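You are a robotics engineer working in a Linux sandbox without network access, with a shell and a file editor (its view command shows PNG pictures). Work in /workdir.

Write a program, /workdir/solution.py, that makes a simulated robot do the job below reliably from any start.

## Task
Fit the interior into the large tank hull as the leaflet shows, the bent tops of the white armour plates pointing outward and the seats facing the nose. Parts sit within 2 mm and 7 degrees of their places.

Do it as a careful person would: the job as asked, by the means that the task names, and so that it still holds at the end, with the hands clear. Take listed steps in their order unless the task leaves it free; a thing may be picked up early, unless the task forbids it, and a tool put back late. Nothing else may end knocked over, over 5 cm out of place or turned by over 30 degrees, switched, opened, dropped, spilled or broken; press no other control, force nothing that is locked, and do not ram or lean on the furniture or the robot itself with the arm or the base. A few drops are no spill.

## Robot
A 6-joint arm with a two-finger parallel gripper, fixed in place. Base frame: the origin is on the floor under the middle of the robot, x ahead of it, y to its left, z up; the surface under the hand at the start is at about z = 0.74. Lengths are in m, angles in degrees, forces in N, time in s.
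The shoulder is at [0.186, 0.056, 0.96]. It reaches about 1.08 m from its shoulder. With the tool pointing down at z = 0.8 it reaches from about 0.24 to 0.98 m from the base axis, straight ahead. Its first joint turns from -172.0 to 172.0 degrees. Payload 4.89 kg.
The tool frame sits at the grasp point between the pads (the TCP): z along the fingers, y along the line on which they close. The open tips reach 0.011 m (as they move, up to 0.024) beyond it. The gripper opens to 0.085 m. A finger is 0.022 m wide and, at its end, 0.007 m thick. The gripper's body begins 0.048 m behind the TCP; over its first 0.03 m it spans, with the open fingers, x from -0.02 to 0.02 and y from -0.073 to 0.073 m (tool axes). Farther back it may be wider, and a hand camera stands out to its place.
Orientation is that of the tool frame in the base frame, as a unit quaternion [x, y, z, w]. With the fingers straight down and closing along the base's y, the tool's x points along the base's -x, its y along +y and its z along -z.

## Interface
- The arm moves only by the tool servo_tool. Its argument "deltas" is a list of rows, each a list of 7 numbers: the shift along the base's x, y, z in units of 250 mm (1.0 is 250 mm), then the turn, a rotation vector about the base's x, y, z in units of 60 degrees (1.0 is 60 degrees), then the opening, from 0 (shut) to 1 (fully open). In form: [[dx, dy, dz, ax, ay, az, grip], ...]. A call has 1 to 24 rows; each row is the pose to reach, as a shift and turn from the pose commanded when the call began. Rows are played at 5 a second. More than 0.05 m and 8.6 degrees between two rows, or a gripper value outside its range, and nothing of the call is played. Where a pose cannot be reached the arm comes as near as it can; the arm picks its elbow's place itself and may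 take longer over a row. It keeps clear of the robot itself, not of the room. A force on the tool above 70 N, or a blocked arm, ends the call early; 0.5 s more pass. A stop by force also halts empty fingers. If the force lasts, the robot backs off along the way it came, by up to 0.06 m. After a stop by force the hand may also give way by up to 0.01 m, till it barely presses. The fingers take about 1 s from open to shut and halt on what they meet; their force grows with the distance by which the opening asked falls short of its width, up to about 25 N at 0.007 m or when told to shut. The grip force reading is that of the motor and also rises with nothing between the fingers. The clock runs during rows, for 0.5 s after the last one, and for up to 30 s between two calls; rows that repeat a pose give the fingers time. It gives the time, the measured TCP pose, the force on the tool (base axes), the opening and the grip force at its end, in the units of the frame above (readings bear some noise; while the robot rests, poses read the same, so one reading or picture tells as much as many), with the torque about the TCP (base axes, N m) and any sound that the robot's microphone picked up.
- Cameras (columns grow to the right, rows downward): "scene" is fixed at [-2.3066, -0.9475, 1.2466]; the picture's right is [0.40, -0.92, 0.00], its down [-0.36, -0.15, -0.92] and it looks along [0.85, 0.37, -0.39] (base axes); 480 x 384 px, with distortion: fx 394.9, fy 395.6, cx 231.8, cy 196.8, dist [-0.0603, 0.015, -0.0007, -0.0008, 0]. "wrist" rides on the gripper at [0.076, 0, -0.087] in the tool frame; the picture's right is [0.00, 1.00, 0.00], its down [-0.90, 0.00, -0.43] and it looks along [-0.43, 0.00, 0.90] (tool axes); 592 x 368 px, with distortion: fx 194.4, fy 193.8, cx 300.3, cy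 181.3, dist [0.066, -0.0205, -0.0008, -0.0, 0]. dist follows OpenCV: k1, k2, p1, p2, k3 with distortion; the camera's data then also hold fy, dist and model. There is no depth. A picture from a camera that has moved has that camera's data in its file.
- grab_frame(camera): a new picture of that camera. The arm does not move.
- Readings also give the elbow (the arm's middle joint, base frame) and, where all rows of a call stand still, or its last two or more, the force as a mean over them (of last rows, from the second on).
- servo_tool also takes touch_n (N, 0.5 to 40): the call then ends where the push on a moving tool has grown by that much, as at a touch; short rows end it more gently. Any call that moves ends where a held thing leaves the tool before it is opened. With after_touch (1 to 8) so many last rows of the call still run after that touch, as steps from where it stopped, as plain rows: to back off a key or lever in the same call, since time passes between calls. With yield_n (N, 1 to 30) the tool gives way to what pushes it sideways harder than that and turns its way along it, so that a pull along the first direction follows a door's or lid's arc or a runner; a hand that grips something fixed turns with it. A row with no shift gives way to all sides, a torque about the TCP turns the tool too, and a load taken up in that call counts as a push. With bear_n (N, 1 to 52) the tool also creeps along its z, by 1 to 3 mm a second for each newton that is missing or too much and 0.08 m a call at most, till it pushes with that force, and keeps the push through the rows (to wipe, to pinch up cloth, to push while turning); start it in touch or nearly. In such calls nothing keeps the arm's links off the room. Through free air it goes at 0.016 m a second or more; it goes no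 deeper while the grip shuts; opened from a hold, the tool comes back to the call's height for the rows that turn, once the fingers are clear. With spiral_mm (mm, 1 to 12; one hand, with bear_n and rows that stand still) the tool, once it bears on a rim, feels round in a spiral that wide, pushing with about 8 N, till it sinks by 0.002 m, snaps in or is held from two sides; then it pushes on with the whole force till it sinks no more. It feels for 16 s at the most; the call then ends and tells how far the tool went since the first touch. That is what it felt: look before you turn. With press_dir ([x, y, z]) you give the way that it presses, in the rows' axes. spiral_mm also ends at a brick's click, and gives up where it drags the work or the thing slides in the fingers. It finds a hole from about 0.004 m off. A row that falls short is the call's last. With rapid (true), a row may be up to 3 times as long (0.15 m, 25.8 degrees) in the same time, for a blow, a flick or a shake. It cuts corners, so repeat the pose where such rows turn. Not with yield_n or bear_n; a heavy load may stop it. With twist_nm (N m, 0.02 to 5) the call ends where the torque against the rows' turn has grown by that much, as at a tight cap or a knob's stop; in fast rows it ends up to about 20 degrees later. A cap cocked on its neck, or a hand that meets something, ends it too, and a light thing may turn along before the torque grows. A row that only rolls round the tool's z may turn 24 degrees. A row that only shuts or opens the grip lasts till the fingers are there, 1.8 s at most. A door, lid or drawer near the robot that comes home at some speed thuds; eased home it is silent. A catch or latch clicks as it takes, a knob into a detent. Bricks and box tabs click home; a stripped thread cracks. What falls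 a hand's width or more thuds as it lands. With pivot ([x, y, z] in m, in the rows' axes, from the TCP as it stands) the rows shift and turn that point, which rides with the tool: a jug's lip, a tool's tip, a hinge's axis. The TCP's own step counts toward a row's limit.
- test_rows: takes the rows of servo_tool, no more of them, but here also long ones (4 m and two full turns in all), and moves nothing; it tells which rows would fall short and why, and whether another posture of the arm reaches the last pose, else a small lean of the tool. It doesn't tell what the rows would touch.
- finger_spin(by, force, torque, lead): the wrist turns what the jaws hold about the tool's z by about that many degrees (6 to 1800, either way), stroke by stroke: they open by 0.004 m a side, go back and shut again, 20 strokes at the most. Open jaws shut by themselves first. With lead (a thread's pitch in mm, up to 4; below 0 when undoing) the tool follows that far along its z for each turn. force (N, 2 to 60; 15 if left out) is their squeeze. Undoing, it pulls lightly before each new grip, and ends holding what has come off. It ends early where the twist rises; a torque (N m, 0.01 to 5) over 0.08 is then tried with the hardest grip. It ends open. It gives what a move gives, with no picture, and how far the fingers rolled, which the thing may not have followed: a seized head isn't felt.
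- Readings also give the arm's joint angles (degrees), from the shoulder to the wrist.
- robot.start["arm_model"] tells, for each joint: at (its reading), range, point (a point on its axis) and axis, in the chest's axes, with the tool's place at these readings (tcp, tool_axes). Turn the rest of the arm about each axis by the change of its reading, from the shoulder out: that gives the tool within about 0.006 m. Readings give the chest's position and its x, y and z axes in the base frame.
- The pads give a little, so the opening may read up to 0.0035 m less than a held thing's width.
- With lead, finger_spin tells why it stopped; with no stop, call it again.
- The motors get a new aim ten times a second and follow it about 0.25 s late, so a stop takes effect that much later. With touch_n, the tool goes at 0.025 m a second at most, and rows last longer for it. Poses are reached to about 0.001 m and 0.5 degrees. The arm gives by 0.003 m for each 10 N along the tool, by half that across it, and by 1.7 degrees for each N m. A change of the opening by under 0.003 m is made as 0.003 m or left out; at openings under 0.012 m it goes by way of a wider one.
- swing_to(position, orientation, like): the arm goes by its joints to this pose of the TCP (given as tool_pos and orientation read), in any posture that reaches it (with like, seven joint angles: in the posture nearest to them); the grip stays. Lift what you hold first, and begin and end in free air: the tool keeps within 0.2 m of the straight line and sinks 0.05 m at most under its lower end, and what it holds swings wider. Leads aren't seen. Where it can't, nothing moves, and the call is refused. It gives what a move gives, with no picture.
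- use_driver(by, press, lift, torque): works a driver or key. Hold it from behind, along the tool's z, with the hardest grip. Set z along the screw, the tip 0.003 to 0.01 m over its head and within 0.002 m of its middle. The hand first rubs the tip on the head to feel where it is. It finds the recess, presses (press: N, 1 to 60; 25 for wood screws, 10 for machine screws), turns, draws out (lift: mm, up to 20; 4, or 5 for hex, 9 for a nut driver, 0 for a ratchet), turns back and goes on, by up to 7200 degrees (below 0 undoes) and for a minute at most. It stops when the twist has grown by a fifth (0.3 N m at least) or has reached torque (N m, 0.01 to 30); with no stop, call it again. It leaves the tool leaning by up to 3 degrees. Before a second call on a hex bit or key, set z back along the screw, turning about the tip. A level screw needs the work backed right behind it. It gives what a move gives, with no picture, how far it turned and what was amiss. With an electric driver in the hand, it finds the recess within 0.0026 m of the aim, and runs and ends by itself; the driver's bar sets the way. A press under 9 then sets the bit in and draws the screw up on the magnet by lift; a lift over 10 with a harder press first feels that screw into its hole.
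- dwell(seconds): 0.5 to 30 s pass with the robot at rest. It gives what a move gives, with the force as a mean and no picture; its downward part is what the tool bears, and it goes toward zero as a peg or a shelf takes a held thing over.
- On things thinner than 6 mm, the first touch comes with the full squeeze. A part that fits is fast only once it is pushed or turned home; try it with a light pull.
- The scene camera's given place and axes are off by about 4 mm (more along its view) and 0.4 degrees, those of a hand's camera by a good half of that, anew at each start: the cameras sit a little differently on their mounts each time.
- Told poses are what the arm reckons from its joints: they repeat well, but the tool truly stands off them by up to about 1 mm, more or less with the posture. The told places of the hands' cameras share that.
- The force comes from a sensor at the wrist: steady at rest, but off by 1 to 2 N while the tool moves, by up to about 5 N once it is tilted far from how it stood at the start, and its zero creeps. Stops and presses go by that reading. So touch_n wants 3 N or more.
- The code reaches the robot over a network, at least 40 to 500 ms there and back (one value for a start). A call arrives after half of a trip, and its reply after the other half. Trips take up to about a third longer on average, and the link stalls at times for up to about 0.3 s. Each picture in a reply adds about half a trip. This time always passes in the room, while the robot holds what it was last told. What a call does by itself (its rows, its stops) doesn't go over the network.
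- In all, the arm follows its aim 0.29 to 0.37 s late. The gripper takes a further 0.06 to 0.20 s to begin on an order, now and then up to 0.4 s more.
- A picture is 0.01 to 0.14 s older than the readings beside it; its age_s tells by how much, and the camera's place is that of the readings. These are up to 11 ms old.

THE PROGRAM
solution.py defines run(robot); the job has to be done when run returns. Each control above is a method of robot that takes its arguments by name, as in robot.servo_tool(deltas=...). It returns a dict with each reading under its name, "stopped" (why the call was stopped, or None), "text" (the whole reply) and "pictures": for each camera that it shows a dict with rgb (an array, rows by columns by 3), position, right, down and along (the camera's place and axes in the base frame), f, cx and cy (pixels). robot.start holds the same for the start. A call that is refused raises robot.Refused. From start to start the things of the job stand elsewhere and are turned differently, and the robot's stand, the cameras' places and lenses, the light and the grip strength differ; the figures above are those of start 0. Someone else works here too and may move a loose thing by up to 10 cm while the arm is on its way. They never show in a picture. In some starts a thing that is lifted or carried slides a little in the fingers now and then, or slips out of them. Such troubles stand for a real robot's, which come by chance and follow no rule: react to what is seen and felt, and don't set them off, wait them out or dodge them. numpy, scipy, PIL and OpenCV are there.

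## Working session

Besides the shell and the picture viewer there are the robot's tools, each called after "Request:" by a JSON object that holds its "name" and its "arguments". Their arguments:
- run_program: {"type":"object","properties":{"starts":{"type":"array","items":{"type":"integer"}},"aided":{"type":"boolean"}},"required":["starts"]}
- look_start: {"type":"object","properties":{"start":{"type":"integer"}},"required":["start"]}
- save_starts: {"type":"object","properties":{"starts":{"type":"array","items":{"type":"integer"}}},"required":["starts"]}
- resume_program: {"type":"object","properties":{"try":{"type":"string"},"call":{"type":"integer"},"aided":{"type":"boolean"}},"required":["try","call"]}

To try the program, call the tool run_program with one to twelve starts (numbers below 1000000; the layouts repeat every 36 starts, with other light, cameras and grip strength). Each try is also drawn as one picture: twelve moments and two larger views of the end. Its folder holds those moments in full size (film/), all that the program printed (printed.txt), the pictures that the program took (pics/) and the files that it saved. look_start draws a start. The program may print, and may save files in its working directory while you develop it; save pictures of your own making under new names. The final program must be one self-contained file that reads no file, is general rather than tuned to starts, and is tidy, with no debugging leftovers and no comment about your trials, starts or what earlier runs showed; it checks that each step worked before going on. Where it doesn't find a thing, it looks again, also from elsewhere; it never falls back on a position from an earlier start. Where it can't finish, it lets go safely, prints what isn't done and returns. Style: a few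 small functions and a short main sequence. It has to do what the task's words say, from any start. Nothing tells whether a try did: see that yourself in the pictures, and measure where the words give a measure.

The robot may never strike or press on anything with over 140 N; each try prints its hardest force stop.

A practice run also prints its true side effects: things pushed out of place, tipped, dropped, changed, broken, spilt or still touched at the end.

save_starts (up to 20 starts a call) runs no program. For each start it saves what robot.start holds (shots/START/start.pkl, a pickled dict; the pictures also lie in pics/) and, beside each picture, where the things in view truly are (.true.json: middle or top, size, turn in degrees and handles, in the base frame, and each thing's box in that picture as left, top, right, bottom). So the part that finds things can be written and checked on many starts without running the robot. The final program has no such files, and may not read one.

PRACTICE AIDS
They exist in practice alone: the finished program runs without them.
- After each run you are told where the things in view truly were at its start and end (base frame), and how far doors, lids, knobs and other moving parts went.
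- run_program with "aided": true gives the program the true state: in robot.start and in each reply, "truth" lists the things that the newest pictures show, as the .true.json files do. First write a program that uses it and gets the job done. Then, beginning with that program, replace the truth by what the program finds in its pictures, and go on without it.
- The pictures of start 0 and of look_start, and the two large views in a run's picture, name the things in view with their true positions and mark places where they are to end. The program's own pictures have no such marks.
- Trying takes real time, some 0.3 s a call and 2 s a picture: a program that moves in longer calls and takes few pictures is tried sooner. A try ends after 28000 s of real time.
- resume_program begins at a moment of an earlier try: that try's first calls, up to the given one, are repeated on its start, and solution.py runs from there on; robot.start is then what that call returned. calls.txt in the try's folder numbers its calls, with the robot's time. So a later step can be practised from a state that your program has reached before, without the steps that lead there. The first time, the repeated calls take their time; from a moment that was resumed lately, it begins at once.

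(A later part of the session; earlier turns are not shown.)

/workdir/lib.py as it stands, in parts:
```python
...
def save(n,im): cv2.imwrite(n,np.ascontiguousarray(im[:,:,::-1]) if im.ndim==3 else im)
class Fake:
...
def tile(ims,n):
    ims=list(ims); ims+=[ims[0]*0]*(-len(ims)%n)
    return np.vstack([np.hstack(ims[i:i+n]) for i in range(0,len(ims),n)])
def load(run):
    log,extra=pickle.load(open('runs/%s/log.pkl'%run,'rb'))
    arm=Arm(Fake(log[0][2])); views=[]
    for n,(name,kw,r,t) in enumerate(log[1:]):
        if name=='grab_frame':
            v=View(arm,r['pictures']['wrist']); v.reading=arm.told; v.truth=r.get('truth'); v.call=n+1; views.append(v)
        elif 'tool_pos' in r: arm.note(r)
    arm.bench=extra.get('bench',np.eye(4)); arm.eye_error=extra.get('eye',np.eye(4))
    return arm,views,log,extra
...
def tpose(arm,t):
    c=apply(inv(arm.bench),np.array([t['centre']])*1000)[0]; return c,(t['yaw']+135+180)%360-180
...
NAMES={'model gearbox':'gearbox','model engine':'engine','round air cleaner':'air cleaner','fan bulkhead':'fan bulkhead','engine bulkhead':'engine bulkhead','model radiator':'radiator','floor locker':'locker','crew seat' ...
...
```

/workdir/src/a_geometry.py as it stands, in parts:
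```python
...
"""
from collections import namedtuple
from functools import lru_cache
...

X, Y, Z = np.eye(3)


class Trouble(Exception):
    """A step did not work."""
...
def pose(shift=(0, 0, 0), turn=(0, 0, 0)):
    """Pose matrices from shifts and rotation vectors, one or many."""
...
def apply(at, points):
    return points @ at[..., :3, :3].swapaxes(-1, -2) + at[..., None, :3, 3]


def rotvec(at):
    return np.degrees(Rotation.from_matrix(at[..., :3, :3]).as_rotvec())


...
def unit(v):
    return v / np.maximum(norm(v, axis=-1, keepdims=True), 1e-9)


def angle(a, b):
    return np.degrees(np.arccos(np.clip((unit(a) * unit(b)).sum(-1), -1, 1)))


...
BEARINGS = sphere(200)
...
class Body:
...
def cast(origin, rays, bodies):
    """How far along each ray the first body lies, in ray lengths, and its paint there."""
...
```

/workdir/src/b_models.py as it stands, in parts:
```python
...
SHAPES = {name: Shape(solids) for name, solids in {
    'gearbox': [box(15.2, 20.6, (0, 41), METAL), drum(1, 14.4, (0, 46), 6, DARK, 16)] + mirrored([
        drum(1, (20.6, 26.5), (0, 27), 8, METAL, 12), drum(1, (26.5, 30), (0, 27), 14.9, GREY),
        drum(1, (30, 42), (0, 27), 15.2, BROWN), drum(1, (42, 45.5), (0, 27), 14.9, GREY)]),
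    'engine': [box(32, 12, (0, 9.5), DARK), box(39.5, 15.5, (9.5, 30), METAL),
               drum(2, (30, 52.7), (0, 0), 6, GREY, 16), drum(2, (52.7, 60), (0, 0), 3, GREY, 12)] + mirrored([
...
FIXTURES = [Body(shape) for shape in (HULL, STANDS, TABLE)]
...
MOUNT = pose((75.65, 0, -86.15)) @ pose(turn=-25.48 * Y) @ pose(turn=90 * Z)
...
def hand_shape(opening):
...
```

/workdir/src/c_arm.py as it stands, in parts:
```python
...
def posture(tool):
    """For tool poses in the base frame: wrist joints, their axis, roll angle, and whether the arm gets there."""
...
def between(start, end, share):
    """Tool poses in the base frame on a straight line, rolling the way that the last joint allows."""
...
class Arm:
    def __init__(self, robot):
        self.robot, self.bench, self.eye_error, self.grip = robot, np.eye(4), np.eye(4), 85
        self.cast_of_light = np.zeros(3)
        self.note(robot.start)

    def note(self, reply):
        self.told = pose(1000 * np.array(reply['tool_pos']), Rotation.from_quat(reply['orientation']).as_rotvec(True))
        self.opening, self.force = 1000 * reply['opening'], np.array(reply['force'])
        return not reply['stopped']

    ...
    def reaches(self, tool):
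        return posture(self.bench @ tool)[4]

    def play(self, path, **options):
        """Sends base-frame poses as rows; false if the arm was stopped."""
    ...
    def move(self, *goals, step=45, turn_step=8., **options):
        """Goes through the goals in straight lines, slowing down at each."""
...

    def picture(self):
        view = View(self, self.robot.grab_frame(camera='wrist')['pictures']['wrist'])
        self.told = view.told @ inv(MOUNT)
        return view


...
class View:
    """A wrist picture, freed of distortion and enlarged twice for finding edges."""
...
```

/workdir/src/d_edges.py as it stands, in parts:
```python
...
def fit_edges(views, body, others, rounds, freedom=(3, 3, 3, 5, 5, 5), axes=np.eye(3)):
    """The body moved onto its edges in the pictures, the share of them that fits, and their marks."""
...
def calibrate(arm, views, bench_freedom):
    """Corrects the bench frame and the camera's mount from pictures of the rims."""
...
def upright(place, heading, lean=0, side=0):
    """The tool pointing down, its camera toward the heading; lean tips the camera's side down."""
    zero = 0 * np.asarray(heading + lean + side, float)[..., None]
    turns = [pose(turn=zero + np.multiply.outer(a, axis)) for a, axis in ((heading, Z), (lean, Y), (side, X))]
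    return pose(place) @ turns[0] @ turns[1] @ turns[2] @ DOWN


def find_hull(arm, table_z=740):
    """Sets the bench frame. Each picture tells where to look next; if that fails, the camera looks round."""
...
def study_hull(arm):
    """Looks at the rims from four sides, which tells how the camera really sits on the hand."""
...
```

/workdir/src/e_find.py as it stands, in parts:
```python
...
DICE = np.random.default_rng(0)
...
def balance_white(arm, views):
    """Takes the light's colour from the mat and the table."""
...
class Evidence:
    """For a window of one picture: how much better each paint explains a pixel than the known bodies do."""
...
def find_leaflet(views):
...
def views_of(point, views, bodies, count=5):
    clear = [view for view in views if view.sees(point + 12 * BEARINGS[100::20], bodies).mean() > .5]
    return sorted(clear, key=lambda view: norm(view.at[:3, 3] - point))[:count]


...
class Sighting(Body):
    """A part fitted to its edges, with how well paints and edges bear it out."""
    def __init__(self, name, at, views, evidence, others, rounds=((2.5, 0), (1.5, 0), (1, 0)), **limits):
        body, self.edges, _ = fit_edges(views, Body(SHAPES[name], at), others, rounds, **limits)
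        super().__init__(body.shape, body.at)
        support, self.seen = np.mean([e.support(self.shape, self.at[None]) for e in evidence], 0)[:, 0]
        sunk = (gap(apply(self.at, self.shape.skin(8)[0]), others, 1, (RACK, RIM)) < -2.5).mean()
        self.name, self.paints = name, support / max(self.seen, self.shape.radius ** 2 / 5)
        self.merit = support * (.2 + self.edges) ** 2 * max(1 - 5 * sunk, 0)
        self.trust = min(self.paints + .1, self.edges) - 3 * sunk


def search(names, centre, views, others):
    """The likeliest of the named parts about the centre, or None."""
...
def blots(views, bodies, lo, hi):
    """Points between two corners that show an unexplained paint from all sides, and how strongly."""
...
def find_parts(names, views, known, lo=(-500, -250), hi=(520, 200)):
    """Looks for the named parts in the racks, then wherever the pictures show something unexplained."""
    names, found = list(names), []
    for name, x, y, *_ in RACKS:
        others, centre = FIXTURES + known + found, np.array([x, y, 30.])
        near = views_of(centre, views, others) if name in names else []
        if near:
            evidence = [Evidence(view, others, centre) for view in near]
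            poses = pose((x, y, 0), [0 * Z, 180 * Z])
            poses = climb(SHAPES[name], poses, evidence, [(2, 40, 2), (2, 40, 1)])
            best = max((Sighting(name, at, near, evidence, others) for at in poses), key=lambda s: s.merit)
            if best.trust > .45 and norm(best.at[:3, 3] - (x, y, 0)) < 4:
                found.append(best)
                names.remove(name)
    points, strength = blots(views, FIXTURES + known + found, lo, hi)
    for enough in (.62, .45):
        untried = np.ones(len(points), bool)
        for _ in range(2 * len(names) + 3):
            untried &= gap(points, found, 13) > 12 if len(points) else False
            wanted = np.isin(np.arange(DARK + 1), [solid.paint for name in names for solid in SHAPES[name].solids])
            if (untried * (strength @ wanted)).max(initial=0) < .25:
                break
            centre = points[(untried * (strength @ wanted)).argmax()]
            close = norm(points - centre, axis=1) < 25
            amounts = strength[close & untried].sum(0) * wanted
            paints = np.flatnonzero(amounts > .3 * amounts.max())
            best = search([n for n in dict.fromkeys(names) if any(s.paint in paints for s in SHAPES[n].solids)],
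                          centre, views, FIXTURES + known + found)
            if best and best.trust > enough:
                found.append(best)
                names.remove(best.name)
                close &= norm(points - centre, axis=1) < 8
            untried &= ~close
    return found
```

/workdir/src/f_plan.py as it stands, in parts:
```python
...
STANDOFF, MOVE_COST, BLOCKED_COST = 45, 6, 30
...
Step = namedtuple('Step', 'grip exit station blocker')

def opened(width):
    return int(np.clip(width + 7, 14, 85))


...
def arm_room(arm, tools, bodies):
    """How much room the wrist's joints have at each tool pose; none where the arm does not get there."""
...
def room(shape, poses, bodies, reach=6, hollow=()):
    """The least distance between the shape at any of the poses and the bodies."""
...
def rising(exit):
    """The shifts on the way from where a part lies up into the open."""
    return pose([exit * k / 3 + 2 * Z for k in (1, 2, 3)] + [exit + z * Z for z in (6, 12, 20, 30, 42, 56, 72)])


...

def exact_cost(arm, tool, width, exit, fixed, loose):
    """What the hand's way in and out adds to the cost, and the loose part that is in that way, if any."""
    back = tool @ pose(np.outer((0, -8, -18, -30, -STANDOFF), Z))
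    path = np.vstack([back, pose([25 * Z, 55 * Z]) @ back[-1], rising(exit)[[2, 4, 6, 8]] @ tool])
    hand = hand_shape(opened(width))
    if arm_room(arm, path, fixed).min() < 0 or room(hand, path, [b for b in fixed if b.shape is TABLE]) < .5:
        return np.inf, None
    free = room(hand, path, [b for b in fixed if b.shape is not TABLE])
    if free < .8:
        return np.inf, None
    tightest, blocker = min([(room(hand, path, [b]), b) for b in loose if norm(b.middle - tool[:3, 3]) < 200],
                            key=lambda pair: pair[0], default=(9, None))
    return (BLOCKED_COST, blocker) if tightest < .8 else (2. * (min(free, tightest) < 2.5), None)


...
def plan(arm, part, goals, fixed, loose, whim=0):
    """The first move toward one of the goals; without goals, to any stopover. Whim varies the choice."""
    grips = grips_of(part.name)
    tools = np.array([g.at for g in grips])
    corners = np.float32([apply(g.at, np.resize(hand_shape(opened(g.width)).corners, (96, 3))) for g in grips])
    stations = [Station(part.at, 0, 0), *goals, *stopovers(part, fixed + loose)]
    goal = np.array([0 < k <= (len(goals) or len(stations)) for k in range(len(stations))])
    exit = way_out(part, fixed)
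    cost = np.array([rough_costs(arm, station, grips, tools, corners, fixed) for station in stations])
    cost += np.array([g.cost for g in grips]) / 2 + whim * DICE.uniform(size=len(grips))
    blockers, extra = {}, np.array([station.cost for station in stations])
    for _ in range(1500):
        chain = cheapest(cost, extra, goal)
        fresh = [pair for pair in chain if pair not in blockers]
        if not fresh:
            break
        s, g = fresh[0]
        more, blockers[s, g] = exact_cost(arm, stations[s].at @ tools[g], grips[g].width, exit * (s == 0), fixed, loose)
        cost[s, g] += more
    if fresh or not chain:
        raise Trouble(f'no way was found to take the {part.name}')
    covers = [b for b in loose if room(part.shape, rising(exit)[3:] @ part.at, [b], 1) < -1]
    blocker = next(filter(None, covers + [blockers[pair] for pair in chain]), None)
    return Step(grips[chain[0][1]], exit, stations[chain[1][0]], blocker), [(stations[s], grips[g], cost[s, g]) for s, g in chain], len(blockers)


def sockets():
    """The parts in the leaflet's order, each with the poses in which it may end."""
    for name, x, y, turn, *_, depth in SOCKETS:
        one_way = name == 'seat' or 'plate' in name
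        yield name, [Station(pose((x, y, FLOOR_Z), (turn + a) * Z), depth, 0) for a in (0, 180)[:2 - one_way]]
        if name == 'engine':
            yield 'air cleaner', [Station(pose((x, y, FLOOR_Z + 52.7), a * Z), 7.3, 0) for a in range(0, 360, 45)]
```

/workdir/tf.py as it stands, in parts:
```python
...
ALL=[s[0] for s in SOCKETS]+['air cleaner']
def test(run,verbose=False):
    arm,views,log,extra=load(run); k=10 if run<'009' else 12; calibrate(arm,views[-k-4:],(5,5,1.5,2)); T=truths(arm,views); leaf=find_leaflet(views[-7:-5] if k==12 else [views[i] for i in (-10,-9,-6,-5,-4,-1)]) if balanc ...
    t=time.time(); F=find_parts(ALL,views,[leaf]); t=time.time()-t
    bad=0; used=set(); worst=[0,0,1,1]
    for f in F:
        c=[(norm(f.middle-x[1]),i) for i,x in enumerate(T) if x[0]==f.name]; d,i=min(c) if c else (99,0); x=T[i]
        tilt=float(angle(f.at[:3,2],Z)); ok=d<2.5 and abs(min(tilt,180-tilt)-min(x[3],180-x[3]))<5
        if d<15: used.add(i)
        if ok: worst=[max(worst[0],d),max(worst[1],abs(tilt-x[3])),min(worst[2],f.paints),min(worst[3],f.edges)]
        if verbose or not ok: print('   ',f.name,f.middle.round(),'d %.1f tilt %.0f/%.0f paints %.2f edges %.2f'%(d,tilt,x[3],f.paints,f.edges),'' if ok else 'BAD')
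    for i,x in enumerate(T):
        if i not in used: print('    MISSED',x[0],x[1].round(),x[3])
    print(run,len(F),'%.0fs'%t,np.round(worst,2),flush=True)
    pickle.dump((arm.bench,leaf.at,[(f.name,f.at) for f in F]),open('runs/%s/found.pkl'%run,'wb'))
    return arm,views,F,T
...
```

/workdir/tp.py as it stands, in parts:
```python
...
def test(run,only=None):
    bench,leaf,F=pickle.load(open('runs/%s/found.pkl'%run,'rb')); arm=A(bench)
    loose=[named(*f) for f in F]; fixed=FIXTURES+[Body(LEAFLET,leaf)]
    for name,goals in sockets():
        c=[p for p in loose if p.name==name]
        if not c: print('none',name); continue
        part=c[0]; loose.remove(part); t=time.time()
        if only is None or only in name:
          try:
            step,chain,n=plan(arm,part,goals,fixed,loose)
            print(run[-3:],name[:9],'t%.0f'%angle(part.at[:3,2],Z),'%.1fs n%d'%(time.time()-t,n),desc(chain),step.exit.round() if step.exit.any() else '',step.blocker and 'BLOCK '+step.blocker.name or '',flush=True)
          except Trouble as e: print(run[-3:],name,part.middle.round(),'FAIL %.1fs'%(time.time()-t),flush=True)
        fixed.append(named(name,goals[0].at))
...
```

```bash
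cd /workdir; python3 - <<'E'
p='/workdir/src/f_plan.py'; s=open(p).read()
s=s.replace('''def opened(width):
    return int(np.clip(width + 7, 14, 85))
''','''def opened(width, tight=False):
    """The opening for reaching round a part, or for just letting go of it."""
    return int(np.clip(width + (5.5 if tight else 8), 9, 85))
''')
s=s.replace("def exact_cost(arm, tool, width, exit, fixed, loose):","def exact_cost(arm, tool, opening, exit, fixed, loose):")
s=s.replace("hand = hand_shape(opened(width))\n","hand = hand_shape(opening)\n")
s=s.replace("(2. * (min(free, tightest) < 2.5), None)","(max(3 / min(free, tightest) - 1, 0), None)")
s=s.replace("hand_shape(opened(g.width)).corners","hand_shape(opened(g.width, True)).corners")
s=s.replace("""        more, blockers[s, g] = exact_cost(arm, stations[s].at @ tools[g], grips[g].width, exit * (s == 0), fixed, loose)
""","""        opening = opened(grips[g].width, goal[s])
        more, blockers[s, g] = exact_cost(arm, stations[s].at @ tools[g], opening, exit * (s == 0), fixed, loose)
""")
s=s.replace("""    return Step(grips[chain[0][1]], exit, stations[chain[1][0]], blocker), [(stations[s], grips[g], cost[s, g]) for s, g in chain], len(blockers)
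""","""    DEBUG['chain'] = [(stations[s], grips[g], cost[s, g]) for s, g in chain], len(blockers)  #D
    return Step(grips[chain[0][1]], exit, stations[chain[1][0]], blocker)
""")
open(p,'w').write(s)

p='/workdir/src/e_find.py'; s=open(p).read()
s=s.replace("""        self.trust = min(self.paints + .1, self.edges) - 3 * sunk
""","""        self.trust, self.views = min(self.paints + .1, self.edges) - 3 * sunk, views


def track(name, at, views, others, **options):
    \"\"\"The part as the pictures show it close to a known pose.\"\"\"
    middle = Body(SHAPES[name], at).middle
    return Sighting(name, at, views, [Evidence(view, others, middle) for view in views], others, **options)


def lookalikes(name):
    return ['medium plate', 'short plate'] if name in ('medium plate', 'short plate') else [name]
""")
s=s.replace("""            best = search([n for n in dict.fromkeys(names) if any(s.paint in paints for s in SHAPES[n].solids)],
                          centre, views, FIXTURES + known + found)
            if best and best.trust > enough:
                found.append(best)
                names.remove(best.name)
""","""            kinds = {kind for n in names for kind in lookalikes(n) if any(s.paint in paints for s in SHAPES[n].solids)}
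            best = search(sorted(kinds), centre, views, known + found)
            if best and best.trust > enough:
                found.append(best)
                names.remove(next(n for n in (best.name, *lookalikes(best.name)) if n in names))
""")
s=s.replace("others, centre = FIXTURES + known + found, np.array([x, y, 30.])\n        near = views_of(centre, views, others) if name in names else []","others, centre = known + found, np.array([x, y, 30.])\n        near = views_of(centre, views, others) if name in names else []")
s=s.replace("blots(views, FIXTURES + known + found, lo, hi)","blots(views, known + found, lo, hi)")
open(p,'w').write(s)
p='/workdir/tf.py'; s=open(p).read(); s=s.replace("find_parts(ALL,views,[leaf])","find_parts(ALL,views,FIXTURES+[leaf])"); open(p,'w').write(s)
p='/workdir/tp.py'; s=open(p).read(); s=s.replace("step,chain,n=plan(arm,part,goals,fixed,loose)","step=plan(arm,part,goals,fixed,loose); chain,n=DEBUG['chain']"); open(p,'w').write(s)
p='/workdir/src/a_geometry.py'; s=open(p).read()
s=s.replace("X, Y, Z = np.eye(3)\n","X, Y, Z = np.eye(3)\nDEBUG = {}  #D\nnote = lambda *a: None  #D\n"); open(p,'w').write(s)
p='/workdir/src/c_arm.py'; s=open(p).read()
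s=s.replace('''    def picture(self):''','''    def set_grip(self, opening):
        self.grip = opening
        self.play(self.told[None])

    def picture(self):''')
s=s.replace("def note(self, reply)","def read(self, reply)").replace("self.note(","self.read(")
open(p,'w').write(s)
p='/workdir/lib.py'; s=open(p).read(); s=s.replace("arm.note(r)","arm.read(r)"); open(p,'w').write(s)
E
cat > src/g_do.py <<'E'


# ---------------------------------------------------------------- moving about and looking

HOME = upright((0, -120, 200), -90)

# Where the camera goes to see the whole bench: x, y, heading, lean.
ROUND = [(0, -190, -90, 0), (-200, -190, -90, 0), (-400, -190, -90, 0), (-400, 90, 90, 0), (-200, 90, 90, 0),
         (-120, 40, 90, -35), (120, 40, 90, -35), (0, 90, 90, 0), (200, 90, 90, 0), (400, 90, 90, 0),
         (400, -190, -90, 0), (200, -190, -90, 0)]


def travel(arm, goal, bodies, *load):
    """Goes up, across and down to a tool pose, no higher than needed. The load is in the tool frame."""
    moving = [Body(hand_shape(round(max(arm.opening, arm.grip)))), *load]

    def raised(tool, height):
        lowest = min(apply(tool @ b.at, b.shape.corners)[:, 2].min() for b in moving)
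        return pose(max(height - lowest, 0) * Z) @ tool

    for margin, via, height in product((13, 3), ([], [HOME]), (65, 85, 110, 140, 180)):
        stops = [raised(tool, height) for tool in (arm.at, *via, goal)]
        path = inv(arm.bench) @ np.vstack([
            between(arm.bench @ a, arm.bench @ b, np.linspace(0, 1, 16 + int(norm(a - b) / 20)))
            for a, b in zip(stops, stops[1:])])
        if arm_room(arm, path, bodies).min() > 0 and all(room(b.shape, path @ b.at, bodies, 14) > margin for b in moving):
            if not arm.move(*stops, goal):
                raise Trouble('the arm was stopped on its way')
            return
    raise Trouble('no free way was found for the arm')


def look_round(arm, bodies):
    views, base = [], inv(arm.bench)[:3, 3] * (1, 1, 0)
    changes = sorted(product(range(-90, 91, 15), (0, -10, 10, -20), range(0, 151, 30)), key=lambda c: np.abs(c).sum())
    turn, tilt, back = np.array(changes).T
    for x, y, heading, lean in ROUND:
        tools = upright((0, 0, 0), heading + turn, lean + tilt)
        eyes = (x, y, 250) + DICE.uniform(-12, 12, 3) + np.outer(back, unit(base - (x, y, 0)))
        tools[:, :3, 3] = eyes - (tools @ MOUNT)[:, :3, 3]
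        if arm.reaches(tools).any():
            travel(arm, tools[arm.reaches(tools).argmax()], bodies)
            views.append(arm.picture())
    return views


def look_at(arm, spot, bodies, distance=1., whim=0):
    """Two pictures of a spot, from either side of it."""
    heading, lean, far = np.array(list(product(range(0, 360, 20), (0, -20, 20, -35), (1, 1.25, 1.5)))).T
    sights = far[:, None, None] * distance * np.array([(-70, -45, 155), (70, -45, 155)])
    tools = upright(spot, heading, lean)[:, None] @ MOUNT @ pose(-sights) @ inv(MOUNT)
    tools[..., :3, 3] -= (upright((0, 0, 0), heading, lean) @ MOUNT)[:, None, :3, 3]
    points = spot + 15 * BEARINGS[100::8]
    cost = np.full(len(tools), np.inf)
    for k in np.flatnonzero(arm.reaches(tools).all(1)):
        hidden = np.mean([cast(eye, points - eye, bodies)[0] < .9 for eye in (tools[k] @ MOUNT)[:, :3, 3]])
        turning = abs(posture(arm.bench @ tools[k, 0])[3] - posture(arm.told)[3])
        cost[k] = 6 * hidden + abs(lean[k]) / 40 + 2 * far[k] + turning / 200 + whim * DICE.uniform()
    for k in np.argsort(cost)[:np.isfinite(cost).sum()]:
        if arm_room(arm, tools[k], bodies).min() > 5 and room(hand_shape(round(arm.grip)), tools[k], bodies, 21) > 20:
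            views = []
            for tool in sorted(tools[k], key=lambda tool: norm(tool - arm.at)):
                travel(arm, tool, bodies)
                views.append(arm.picture())
            return views
    raise Trouble('no place was found to look from')


class Scene:
    """What is known to stand on the bench."""

    def __init__(self):
        self.fixtures, self.fitted, self.loose = list(FIXTURES), [], []

    def bodies(self, but=None):
        return [b for b in self.fixtures + self.fitted + self.loose if b is not but]

    def missing(self):
        wanted = Counter(name for name, _ in sockets())
        return list((wanted - Counter(part.name for part in self.fitted + self.loose)).elements())

    def check(self, views, spot, doubted=None):
        """Follows the loose parts near a spot in new pictures, and looks there for those that are missing."""
        for part in sorted(self.loose, key=lambda part: part is doubted):
            others = self.bodies(but=part)
            if part is doubted or (norm(part.middle - spot) < 90 and len(views_of(part.middle, views, others)) > 1):
                rivals = [track(part.name, part.at, views, others)]
                rivals += [search(lookalikes(part.name), part.middle, views, others)] if part is doubted else []
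                best = max(filter(None, rivals), key=lambda rival: rival.merit)
                note('check', part, '->', *filter(None, rivals))  #D
                self.loose.remove(part)
                self.loose += [best] * int(best.trust > .45)
        if self.missing():
            self.loose += find_parts(self.missing(), views, self.bodies(), spot - 150, spot + 150)


def set_up(arm):
    find_hull(arm)
    scene, views = Scene(), study_hull(arm)
    wide = look_round(arm, scene.bodies())
    calibrate(arm, views + wide, (5, 5, 1.5, 2))
    balance_white(arm, wide)
    scene.fixtures.append(find_leaflet(sorted(wide, key=lambda view: -view.at[1, 2])[:6]))
    scene.loose = find_parts(scene.missing(), wide, scene.bodies())
    return scene


# ---------------------------------------------------------------- handling a part

# The shifts that are tried in turn when a foot lands on a rim.
FEELERS = [(0, 0, 0)] + sorted((np.array([x, y, 0]) for x in np.arange(-2, 3) * .8 for y in np.arange(-2, 3) * .8
                                if 0 < np.hypot(x, y) < 1.9), key=norm)


def back_off(arm):
    arm.move(arm.at @ pose(-12 * Z), arm.at @ pose(-STANDOFF * Z), step=12)


def take(arm, scene, part, step):
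    """Grips the part and lifts it. Gives it as a body in the tool frame."""
    others, grip = scene.bodies(but=part), step.grip
    arm.grip = opened(grip.width)
    travel(arm, part.at @ grip.at @ pose(-STANDOFF * Z), scene.bodies())
    view = arm.picture()
    alone = track(part.name, part.at, [view], others)
    seen = track(part.name, part.at, [*part.views, view], others)
    note('before', part, alone, seen)  #D
    if alone.trust < .4 or norm(alone.middle - part.middle) > 5:
        raise Trouble(f'the {part.name} is not where it was')
    tool = seen.at @ grip.at
    arm.move(tool @ pose(-30 * Z), tool, touch_n=4)
    short = (inv(arm.at) @ tool)[:3, 3]
    note('reached', short, arm.force)  #D
    if norm(short) > 2.5:
        back_off(arm)
        raise Trouble(f'the fingers met something at the {part.name}')
    arm.set_grip(0)
    note('gripped', grip.width, arm.opening, arm.force)  #D
    lifted = abs(arm.opening + 1 - grip.width) < 3.5 and arm.move(*rising(step.exit)[[2, 5]] @ arm.at, touch_n=12)
    note('lifted', lifted, arm.opening, arm.force)  #D
    if not lifted:
        arm.set_grip(opened(grip.width))
        back_off(arm)
        raise Trouble(f'the {part.name} was not gripped well')
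    scene.loose.remove(part)
    return Body(part.shape, pose(short * (1, 0, 1)) @ inv(grip.at))


def in_hand(arm, scene, name, held):
    view = arm.picture()
    seen = track(name, arm.at @ held.at, [view], scene.bodies(), freedom=(2, .3, 1, .3, 3, .3), axes=arm.at[:3, :3])
    change = inv(arm.at) @ seen.at @ inv(held.at)
    note('in hand', seen, apply(change, held.middle[None])[0] - held.middle, rotvec(change), arm.opening)  #D
    return view, Body(held.shape, inv(arm.at) @ seen.at)


def set_down(arm, scene, name, held, step):
    """Carries the part to the station and lowers it, feeling for the socket if it lands on the rim."""
    station = step.station

    def over(height, shift=(0, 0, 0)):
        return pose(height * Z + shift) @ station.at @ inv(held.at)

    travel(arm, over(70), scene.bodies(), held)
    view, held = in_hand(arm, scene, name, held)
    ok = arm.move(over(62), over(station.depth + 4), touch_n=5)
    view, held = in_hand(arm, scene, name, held)
    ref = fit_edges([view], FIXTURES[0 if station.at[2, 3] > 20 else 1], [*scene.bodies(), Body(held.shape, arm.at @ held.at)], ((2, 0), (1, 0)), (1, 1, .01, .01, .01, .01))  #D
    note('hover', ok, (arm.at - over(station.depth + 4))[:3, 3], 'ref', ref[0].at[:3, 3], ref[1])  #D
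    for shift in FEELERS:
        arm.move(over(station.depth + 2.5, shift), step=4)
        ok = arm.move(over(-2, shift), touch_n=4)
        off = (arm.at @ held.at - station.at)[:3, 3]
        note('landed', ok, np.array(shift), off, arm.force)  #D
        if off[2] < max(station.depth / 2, 4 * (not station.depth)):
            break
    at = arm.at @ held.at
    arm.set_grip(opened(step.grip.width, True))
    note('opened', arm.opening)  #D
    back_off(arm)
    part = track(name, at, [arm.picture()], scene.bodies())
    note('left', part, part.middle - Body(part.shape, station.at).middle, rotvec(part.at @ inv(station.at)))  #D
    scene.loose.append(part)
    return part


def seated(part, goals):
    for goal in goals:
        if norm(part.middle - Body(part.shape, goal.at).middle) < 2 and norm(rotvec(part.at @ inv(goal.at))) < 5:
            return goal


def locate(arm, scene, name, whim):
    """A loose part of that name, just seen from close by."""
    for _ in range(3):
        if all(part.name != name for part in scene.loose):
            wide = look_round(arm, scene.bodies())
            scene.loose = find_parts([part.name for part in scene.loose] + scene.missing(), wide, scene.fixtures + scene.fitted)
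        part = max((part for part in scene.loose if part.name == name), key=lambda part: part.trust, default=None)
        if part:
            views = look_at(arm, part.middle, scene.bodies(but=part), whim=whim)
            scene.check(views, part.middle, part)
            for part in scene.loose:
                if part.name == name and part.views[0] in views:
                    return part
    raise Trouble(f'no {name} was found')


def fit(arm, scene, name, goals):
    """Brings a part of that name into its socket, by way of racks or free ground where need be."""
    part, troubles = None, 0
    for _ in range(14):
        try:
            part = part or locate(arm, scene, name, troubles)
            step = plan(arm, part, goals, scene.fixtures + scene.fitted, [p for p in scene.loose if p is not part], troubles)
            note('plan', part, DEBUG['chain'], step.exit, step.blocker)  #D
            if step.blocker:
                part = step.blocker
                step = plan(arm, part, [], scene.fixtures + scene.fitted, [p for p in scene.loose if p is not part], troubles)
                note('park', part, DEBUG['chain'], step.exit, step.blocker)  #D
            part = set_down(arm, scene, part.name, take(arm, scene, part, step), step)
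            if part.name == name and seated(part, goals):
                scene.loose.remove(part)
                scene.fitted.append(part)
                part.views = []
                return
            if part.name != name or part.trust < .5 or any(step.station is goal for goal in goals):
                part = None
        except Trouble as trouble:
            print(trouble)
            part, troubles = None, troubles + 1
            if troubles > 2:
                break
    raise Trouble(f'the {name} could not be fitted')


def run(robot):
    arm = Arm(robot)
    DEBUG['arm'] = arm  #D
    scene = set_up(arm)
    note('found', *scene.loose)  #D
    for name, goals in sockets():
        fit(arm, scene, name, goals)
    travel(arm, HOME, scene.bodies())
    arm.picture()  #D
E
sed -i 's/^from collections import namedtuple/from collections import Counter, namedtuple/' src/a_geometry.py
cat > rec.py <<'E'


import pickle, time, traceback
np.set_printoptions(precision=1, suppress=True, linewidth=250)
cv2.setNumThreads(1)


class Recorder:
    def __init__(self, robot):
        self.robot, self.start, self.Refused, self.n, self.time = robot, robot.start, robot.Refused, 0, 0
        self.file = open('log.pk', 'wb')
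        self.dump(('start', {}, robot.start, 0))

    def dump(self, item):
        pickle.dump(item, self.file)
        self.file.flush()

    def __getattr__(self, name):
        def call(**kw):
            t = time.time()
            reply = getattr(self.robot, name)(**kw)
            self.n += 1
            self.time = reply.get('time_s', self.time)
            self.dump((name, kw, reply, time.time() - t))
            if reply.get('stopped') and 'touch_n' not in kw or reply.get('sound'):
                note('STOPPED', reply.get('stopped'), reply.get('sound'))
            return reply
        return call


def _show(a):
    if isinstance(a, Sighting):
        return '<%s %s t%.0f p%.2f e%.2f>' % (a.name, a.middle, angle(a.at[:3, 2], Z), a.paints, a.edges)
    if isinstance(a, tuple) and len(a) == 2 and isinstance(a[0], list):
        ts = [(st, g, c, st.at @ g.at) for st, g, c in a[0]]
        return ' '.join('[%d,%d d%d w%.0f L%.0f h%.0f c%.1f]' % (*st.at[:2, 3], st.depth, g.width, angle(t[:3, 2], -Z), np.degrees(np.arctan2(t[1, 0], t[0, 0])), c) for st, g, c, t in ts) + ' n%d' % a[1]
    return '%.2f' % a if isinstance(a, float) else str(a)


def note(*a):
    rec = DEBUG['rec']
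    DEBUG['notes'].write('%d %.0fs %s\n' % (rec.n, rec.time, ' '.join(map(_show, a))))
    DEBUG['notes'].flush()
    arm = DEBUG.get('arm')
    rec.dump(('note', a[0], [(x.name, x.at) for x in a if isinstance(x, Sighting)], arm and (arm.bench, arm.eye_error, arm.cast_of_light)))


_run, _print = run, print


def print(*a):
    note('PRINT', *a)
    _print(*a)


def run(robot):
    DEBUG['rec'], DEBUG['notes'] = Recorder(robot), open('notes.txt', 'w')
    try:
        _run(DEBUG['rec'])
    except Exception:
        print(traceback.format_exc()[-600:])
    note('cpu', time.process_time())
E
python3 dev.py rec.py; python3 -c "import solution"
```

```text
(no output)
```

Request:
{"name": "run_program", "arguments": {"starts": [4,11], "aided": true}}

```text
start 4: the program ran to its end; ended at 536 s after 187 calls; force stops 0; side effects: tub gearbox broken; bit~0/0 is still touched; picture: runs/010_start4/film.png
truly, at the start (base frame, m): model gearbox middle [0.73, -0.327, 0.774], turned 141.0 degrees; model engine middle [0.696, -0.223, 0.778], turned 171.0 degrees; fan bulkhead middle [0.707, -0.431, 0.775], turned -135.0 degrees; engine bulkhead middle [0.36, -0.778, 0.775], turned -135.0 degrees; model radiator middle [0.768, -0.365, 0.776], turned -135.0 degrees; floor locker middle [0.186, -0.898, 0.75], turned -49.0 degrees; crew seat middle [0.294, -0.87, 0.77], turned -17.0 degrees; long inner armour plate middle [0.538, -0.34, 0.776], turned 45.0 degrees; medium inner armour plate middle [0.221, -0.671, 0.754], turned -89.0 degrees; short inner armour plate middle [0.471, -0.334, 0.752], turned -122.0 degrees; model radiator middle [0.806, -0.403, 0.776], turned -135.0 degrees; floor locker middle [0.256, -0.974, 0.75], turned -63.0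 degrees; crew seat middle [0.346, -0.9, 0.77], turned -80.0 degrees; long inner armour plate middle [0.384, -0.512, 0.776], turned -135.0 degrees; medium inner armour plate middle [0.344, -0.465, 0.752], turned 138.0 degrees; short inner armour plate middle [0.314, -0.603, 0.761], turned 59.0 degrees
truly, at the end (base frame, m): model gearbox middle [-6.646, 5.163, -59.974], turned 141.0 degrees; model engine middle [0.696, -0.223, 0.778], turned 171.0 degrees; round air cleaner middle [0.185, -0.738, 0.754], turned 31.0 degrees; fan bulkhead middle [0.707, -0.431, 0.775], turned -135.0 degrees; engine bulkhead middle [0.36, -0.778, 0.775], turned -135.0 degrees; model radiator middle [0.768, -0.365, 0.776], turned -135.0 degrees; floor locker middle [0.186, -0.898, 0.75], turned -49.0 degrees; crew seat middle [0.294, -0.87, 0.77], turned -17.0 degrees; long inner armour plate middle [0.538, -0.34, 0.776], turned 45.0 degrees; medium inner armour plate middle [0.221, -0.671, 0.754], turned -89.0 degrees; short inner armour plate middle [0.471, -0.334, 0.752], turned -122.0 degrees; floor locker middle [0.256, -0.974, 0.75], turned -63.0 degrees; crew seat middle [0.346, -0.9, 0.77], turned -80.0 degrees; long inner armour plate middle [0.384, -0.512, 0.776], turned -135.0 degrees; medium inner armour plate middle [0.344, -0.465, 0.752], turned 138.0 degrees; short inner armour plate middle [0.314, -0.603, 0.761], turned 59.0 degrees
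the gearbox was not gripped well
no gearbox was found
no gearbox was found
Traceback (most recent call last):
  File "solution.py", line 1345, in run
    _run(DEBUG['rec'])
    ~~~~^^^^^^^^^^^^^^
  File "solution.py", line 1284, in run
    fit(arm, scene, name, goals)
    ~~~^^^^^^^^^^^^^^^^^^^^^^^^^
  File "solution.py", line 1275, in fit
    raise Trouble(f'the {name} could not be fitted')
<run_path>.Trouble: the gearbox could not be fitted

start 11: the program ran to its end; ended at 192 s after 67 calls; force stops 0; side effects: none; picture: runs/010_start11/film.png
truly, at the start (base frame, m): model gearbox middle [0.672, -0.182, 0.774], turned -86.0 degrees; model engine middle [0.686, -0.283, 0.778], turned -135.0 degrees; round air cleaner middle [0.081, -0.684, 0.754], turned 145.0 degrees; fan bulkhead middle [0.672, -0.396, 0.775], turned -135.0 degrees; engine bulkhead middle [0.325, -0.742, 0.775], turned -135.0 degrees; model radiator middle [0.733, -0.33, 0.776], turned -135.0 degrees; floor locker middle [0.325, -0.82, 0.758], turned 89.0 degrees; crew seat middle [0.202, -0.788, 0.77], turned 109.0 degrees; medium inner armour plate middle [0.132, -0.64, 0.754], turned 32.0 degrees; model radiator middle [0.771, -0.368, 0.776], turned -135.0 degrees; floor locker middle [0.165, -0.864, 0.75], turned 40.0 degrees; crew seat middle [0.252, -0.651, 0.77], turned -125.0 degrees; long inner armour plate middle [0.349, -0.476, 0.776], turned -135.0 degrees; medium inner armour plate middle [0.359, -0.388, 0.753], turned -123.0 degrees; short inner armour plate middle [0.326, -0.419, 0.753], turned 76.0 degrees
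truly, at the end (base frame, m): model gearbox middle [0.637, -0.23, 0.774], turned -85.0 degrees; model engine middle [0.686, -0.283, 0.778], turned -135.0 degrees; fan bulkhead middle [0.672, -0.396, 0.775], turned -135.0 degrees; engine bulkhead middle [0.325, -0.742, 0.775], turned -135.0 degrees; model radiator middle [0.733, -0.33, 0.776], turned -135.0 degrees; floor locker middle [0.325, -0.82, 0.758], turned 89.0 degrees; medium inner armour plate middle [0.132, -0.64, 0.754], turned 32.0 degrees; short inner armour plate middle [0.518, -0.238, 0.754], turned 179.0 degrees; model radiator middle [0.771, -0.368, 0.776], turned -135.0 degrees; floor locker middle [0.165, -0.864, 0.75], turned 40.0 degrees; crew seat middle [0.252, -0.651, 0.77], turned -125.0 degrees; long inner armour plate middle [0.349, -0.476, 0.776], turned -135.0 degrees; medium inner armour plate middle [0.359, -0.388, 0.753], turned -123.0 degrees; short inner armour plate middle [0.326, -0.419, 0.753], turned 76.0 degrees; hull project board middle [0.449, -0.52, 0.75], turned -135.0 degrees; large tank hull middle [0.481, -0.552, 0.783], turned -135.0 degrees
the gearbox is not where it was
the gearbox was not gripped well
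the gearbox was not gripped well
Traceback (most recent call last):
  File "solution.py", line 1345, in run
    _run(DEBUG['rec'])
    ~~~~^^^^^^^^^^^^^^
  File "solution.py", line 1284, in run
    fit(arm, scene, name, goals)
    ~~~^^^^^^^^^^^^^^^^^^^^^^^^^
  File "solution.py", line 1275, in fit
    raise Trouble(f'the {name} could not be fitted')
<run_path>.Trouble: the gearbox could not be fitted
```

```bash
cd /workdir; grep -v found runs/010_start4/notes.txt | head -12 | cut -c1-260; grep -v found runs/010_start11/notes.txt | head -22| cut -c1-260; sed -n '36,46p' runs/010_start4/calls.txt | cut -c1-250; wc -l solution.py
```

```text
42 119s check <radiator [-334.8   21.3   27.3] t0 p0.71 e0.83> -> <radiator [-334.9   21.2   27.4] t1 p0.77 e0.80>
42 119s check <gearbox [-334.8  -32.8   26.2] t1 p0.68 e0.68> -> <gearbox [-334.9  -32.4   26. ] t1 p0.80 e0.77> <gearbox [-334.9  -32.4   26. ] t1 p0.80 e0.77>
42 119s plan <gearbox [-334.9  -32.4   26. ] t1 p0.80 e0.77> [-334,-32 d0 w30 L1 h-174 c1.5] [-143,0 d5 w30 L0 h-90 c1.5] n2 [0. 0. 0.] None
44 129s before <gearbox [-334.9  -32.4   26. ] t1 p0.80 e0.77> <gearbox [-335.2  -32.7   26.7] t0 p0.96 e0.86> <gearbox [-334.9  -32.5   26. ] t1 p0.86 e0.78>
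45 132s reached [-0.3  0.5 -0.4] [-0.1  0.6 -0.6]
46 133s gripped 30.40 41.70 [ 0.1  1.  -0.3]
46 133s lifted False 41.70 [ 0.1  1.  -0.3]
48 137s PRINT the gearbox was not gripped well
52 143s check <radiator [-334.9   21.2   27.4] t1 p0.77 e0.80> -> <radiator [-335.1   20.7   27.6] t2 p0.76 e0.74>
52 143s check <gearbox [-334.9  -32.4   26. ] t1 p0.80 e0.77> -> <gearbox [-334.9  -32.    25.3] t1 p0.30 e0.28> <gearbox [-335.7  -40.1   15.1] t91 p0.45 e0.30>
187 536s PRINT Traceback (most recent call last):
  File "solution.py", line 1345, in run
42 126s check <gearbox [-397.1 -125.9   25.6] t1 p0.73 e0.68> -> <gearbox [-397.1 -126.2   25.6] t0 p0.78 e0.73> <gearbox [-397.1 -126.2   25.6] t0 p0.78 e0.73>
42 126s plan <gearbox [-397.1 -126.2   25.6] t0 p0.78 e0.73> [-397,-126 d0 w30 L0 h139 c1.5] [-143,0 d5 w30 L0 h-90 c1.5] n2 [0. 0. 0.] None
45 138s before <gearbox [-397.1 -126.2   25.6] t0 p0.78 e0.73> <gearbox [-397.1 -126.9   25.9] t5 p-0.70 e0.15> <gearbox [-397.1 -126.2   25.6] t0 p0.32 e0.55>
45 138s PRINT the gearbox is not where it was
49 144s check <gearbox [-397.1 -126.2   25.6] t0 p0.78 e0.73> -> <gearbox [-396.8 -126.2   27. ] t1 p-0.59 e0.11> <gearbox [-339.5 -118.9   26.5] t70 p0.67 e0.53>
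49 144s plan <gearbox [-339.5 -118.9   26.5] t70 p0.67 e0.53> [-355,-137 d0 w52 L39 h-27 c4.6] [-464,-120 d0 w52 L56 h90 c4.1] [-464,-120 d0 w30 L56 h-0 c3.3] [-143,0 d5 w30 L34 h-90 c4.0] n4 [0. 0. 0.] None
52 155s before <gearbox [-339.5 -118.9   26.5] t70 p0.67 e0.53> <gearbox [-341.1 -118.    26.2] t69 p0.56 e0.46> <gearbox [-339.8 -119.    27. ] t69 p0.64 e0.52>
53 158s reached [ 0.8 -0.1  0. ] [-1.2  1.3 -2.2]
54 161s gripped 52 41.60 [-1.   1.8  2.5]
54 161s lifted False 41.60 [-1.   1.8  2.5]
56 166s PRINT the gearbox was not gripped well
60 172s check <engine [-334.7  -44.9   30.1] t0 p0.78 e0.72> -> <engine [-335.1  -45.2   30.4] t1 p0.69 e0.76>
60 172s check <gearbox [-339.5 -118.9   26.5] t70 p0.67 e0.53> -> <gearbox [-339.  -117.8   26.5] t66 p0.65 e0.58> <gearbox [-338.4 -117.1   26.2] t6 p0.79 e0.59>
60 172s plan <gearbox [-338.4 -117.1   26.2] t6 p0.79 e0.59> [-340,-119 d0 w30 L6 h140 c1.7] [-143,0 d5 w30 L0 h-90 c1.7] n2 [0. 0. 0.] None
63 183s before <gearbox [-338.4 -117.1   26.2] t6 p0.79 e0.59> <gearbox [-338.5 -116.6   26.5] t1 p0.92 e0.70> <gearbox [-338.3 -117.    26.1] t0 p0.83 e0.67>
64 187s reached [-0.3  0.1 -0.1] [0.3 0.5 0.7]
65 188s gripped 30.40 34.10 [0.2 0.1 0.7]
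65 188s lifted False 34.10 [0.2 0.1 0.7]
67 192s PRINT the gearbox was not gripped well
67 192s PRINT Traceback (most recent call last):
  File "solution.py", line 1345, in run
    _run(DEBUG['rec'])
36 78.9 s grab_frame
37 81.8 s servo_tool
38 81.9 s grab_frame
39 116.3 s servo_tool
40 116.4 s grab_frame
41 119.1 s servo_tool
42 119.2 s grab_frame
43 128.7 s servo_tool
44 128.8 s grab_frame
45 131.7 s servo_tool
46 133.0 s servo_tool
1348 solution.py
```

View /workdir/runs/010_start4/film.png

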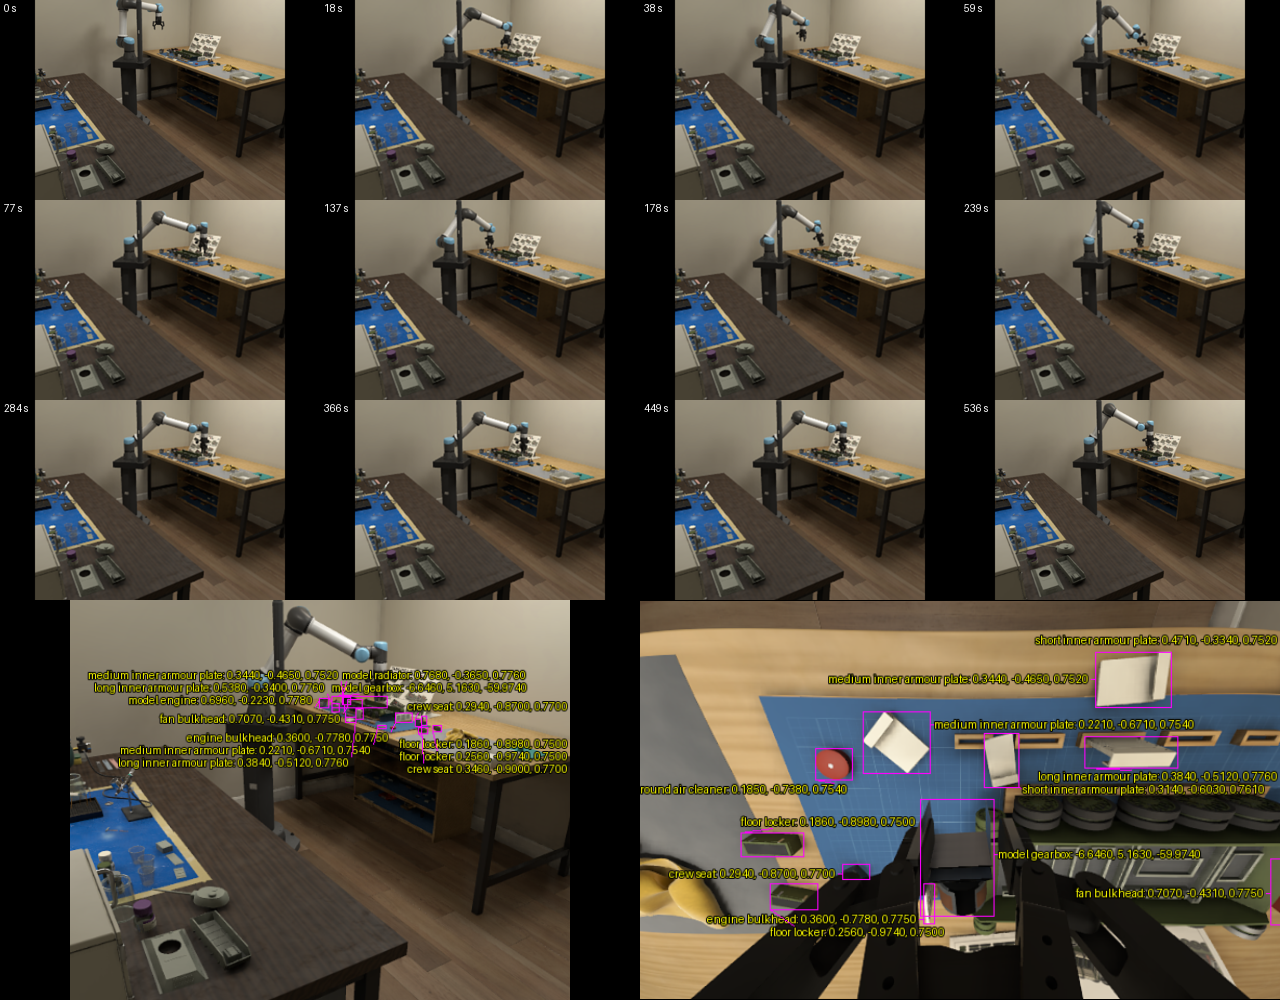

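```bash
cd /workdir; cat >> lib.py <<'E'

def rawlog(run):
    f=open('runs/%s/log.pk'%run,'rb')
    while True:
        try: yield pickle.load(f)
        except EOFError: return
class Log:
    def __init__(s,run):
        L=list(rawlog(run)); s.calls=[l for l in L if l[0]!='note']; s.arm=Arm(Fake(L[0][2])); s.notes=[]; n=-1
        for l in L:
            if l[0]=='note':
                s.notes.append((n,l[1],l[2]))
                if l[3]: s.arm.bench,s.arm.eye_error,s.arm.cast_of_light=l[3]
            else: n+=1
    def view(s,n):
        k=max(i for i in range(n) if 'opening' in s.calls[i][2]); s.arm.read(s.calls[k][2])
        v=View(s.arm,s.calls[n][2]['pictures']['wrist']); v.truth=s.calls[n][2].get('truth'); return v
    def rgb(s,n): return s.calls[n][2]['pictures']['wrist']['rgb']
    def pics(s): return [i for i,c in enumerate(s.calls) if c[0]=='grab_frame']
    def truth(s,n,name=''): return [(NAMES[t['name']],*tpose(s.arm,t),t['tilt']) for t in s.calls[n][2].get('truth',[]) if t['name'] in NAMES and name in NAMES[t['name']]]
E
cat > t.py <<'E'
from lib import *
L=Log('010_start4')
for n in range(43,50):
    c=L.calls[n]; print(n,c[0],{k:(v if k!='deltas' else (len(v),np.round(v[-1],3).tolist())) for k,v in c[1].items()},' | '.join(l for l in c[2]['text'].split('\n') if not l.startswith(('chest','joint','elbow','orient')))[:420])
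print([t for t in L.calls[44][2]['truth'] if 'gear' in t['name']])
M=Log('010_start11')
for n in (54,65):
    c=M.calls[n]; print(n,' | '.join(l for l in c[2]['text'].split('\n') if not l.startswith(('chest','joint','elbow','orient')))[:420])
save('v/a.png',tile([L.rgb(44),L.rgb(50),M.rgb(52),M.rgb(63)],2))
S={}
for n in L.pics():
    for t in L.calls[n][2]['truth']: S[t['name']]=t.get('size')
print(S)
E
python3 t.py
```

```text
43 servo_tool {'deltas': (22, [-0.174, -0.296, -0.044, 0.009, -0.012, -2.238, 0.447])} time_s: 128.7 | tool_pos: [0.7291, -0.3273, 0.8354] | force: [1.0, 1.2, -1.0] | mean force: [0.86, 0.9, -0.72] | torque: [-0.18, 0.16, -0.02] | opening: 0.0374 | grip_force: 0.2
44 grab_frame {'camera': 'wrist'} taken
45 servo_tool {'deltas': (4, [0.0, 0.0, -0.179, -0.003, -0.002, 0.003, 0.447]), 'touch_n': 4} time_s: 131.7 | tool_pos: [0.7287, -0.327, 0.7906] | force: [-0.1, 0.6, -0.6] | torque: [-0.09, -0.01, 0.0] | opening: 0.0374 | grip_force: 0.1
46 servo_tool {'deltas': (1, [0.0, 0.0, 0.0, 0.0, 0.0, 0.0, 0.0])} time_s: 133.0 | tool_pos: [0.7287, -0.327, 0.7908] | force: [0.1, 1.0, -0.3] | mean force: [-0.1, 0.79, -0.28] | torque: [-0.15, 0.02, 0.0] | opening: 0.0417 | grip_force: 43.9 | heard: crash
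47 servo_tool {'deltas': (1, [0.0, 0.0, 0.0, 0.0, -0.0, 0.0, 0.447])} time_s: 134.7 | tool_pos: [0.7287, -0.327, 0.7907] | force: [-0.1, 0.6, -0.3] | mean force: [-0.17, 0.78, -0.36] | torque: [-0.09, -0.02, 0.0] | opening: 0.0417 | grip_force: 23.3
48 servo_tool {'deltas': (7, [-0.003, 0.002, 0.18, -0.0, 0.0, 0.0, 0.447])} time_s: 136.8 | tool_pos: [0.7281, -0.3266, 0.8358] | force: [0.5, 1.2, -1.2] | torque: [-0.18, 0.06, -0.02] | opening: 0.0417 | grip_force: 23.2
49 servo_tool {'deltas': (9, [-0.294, 0.165, 0.042, 0.013, 0.013, -0.428, 0.447])} time_s: 139.9 | tool_pos: [0.6545, -0.2858, 0.8463] | force: [0.6, 0.1, -0.2] | mean force: [0.28, 0.2, -0.14] | torque: [0.0, 0.08, 0.0] | opening: 0.0417 | grip_force: 23.6
[{'name': 'model gearbox', 'centre': [0.73, -0.327, 0.774], 'size': [0.034, 0.092, 0.052], 'yaw': 141.0, 'tilt': 0, 'foot_top_z': [0.748, 0.8]}]
54 time_s: 160.7 | tool_pos: [0.6287, -0.2235, 0.7876] | force: [-1.0, 1.8, 2.5] | mean force: [-1.15, 1.75, 1.3] | torque: [-0.16, -0.32, -0.06] | opening: 0.0416 | grip_force: 20.1
65 time_s: 188.1 | tool_pos: [0.6426, -0.2297, 0.7855] | force: [0.2, 0.1, 0.7] | mean force: [0.17, 0.21, 0.78] | torque: [-0.01, 0.04, 0.0] | opening: 0.0341 | grip_force: 20.8
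{'model gearbox': [0.034, 0.092, 0.052], 'model engine': [0.08, 0.046, 0.061], 'round air cleaner': [0.034, 0.034, 0.013], 'fan bulkhead': [0.009, 0.112, 0.054], 'engine bulkhead': [0.004, 0.112, 0.054], 'model radiator': [0.076, 0.01, 0.056], 'floor locker': [0.022, 0.056, 0.021], 'crew seat': [0.026, 0.026, 0.044], 'long inner armour plate': [0.052, 0.013, 0.056], 'medium inner armour plate': [0.04, 0.013, 0.056], 'short inner armour plate': [0.03, 0.013, 0.056], 'large tank hull': [0.38, 0.178, 0.07], 'hull project board': [0.8, 0.3, 0.02], 'hull leaflet': [0.42, 0.193, 0.265], 'duster': None}
```

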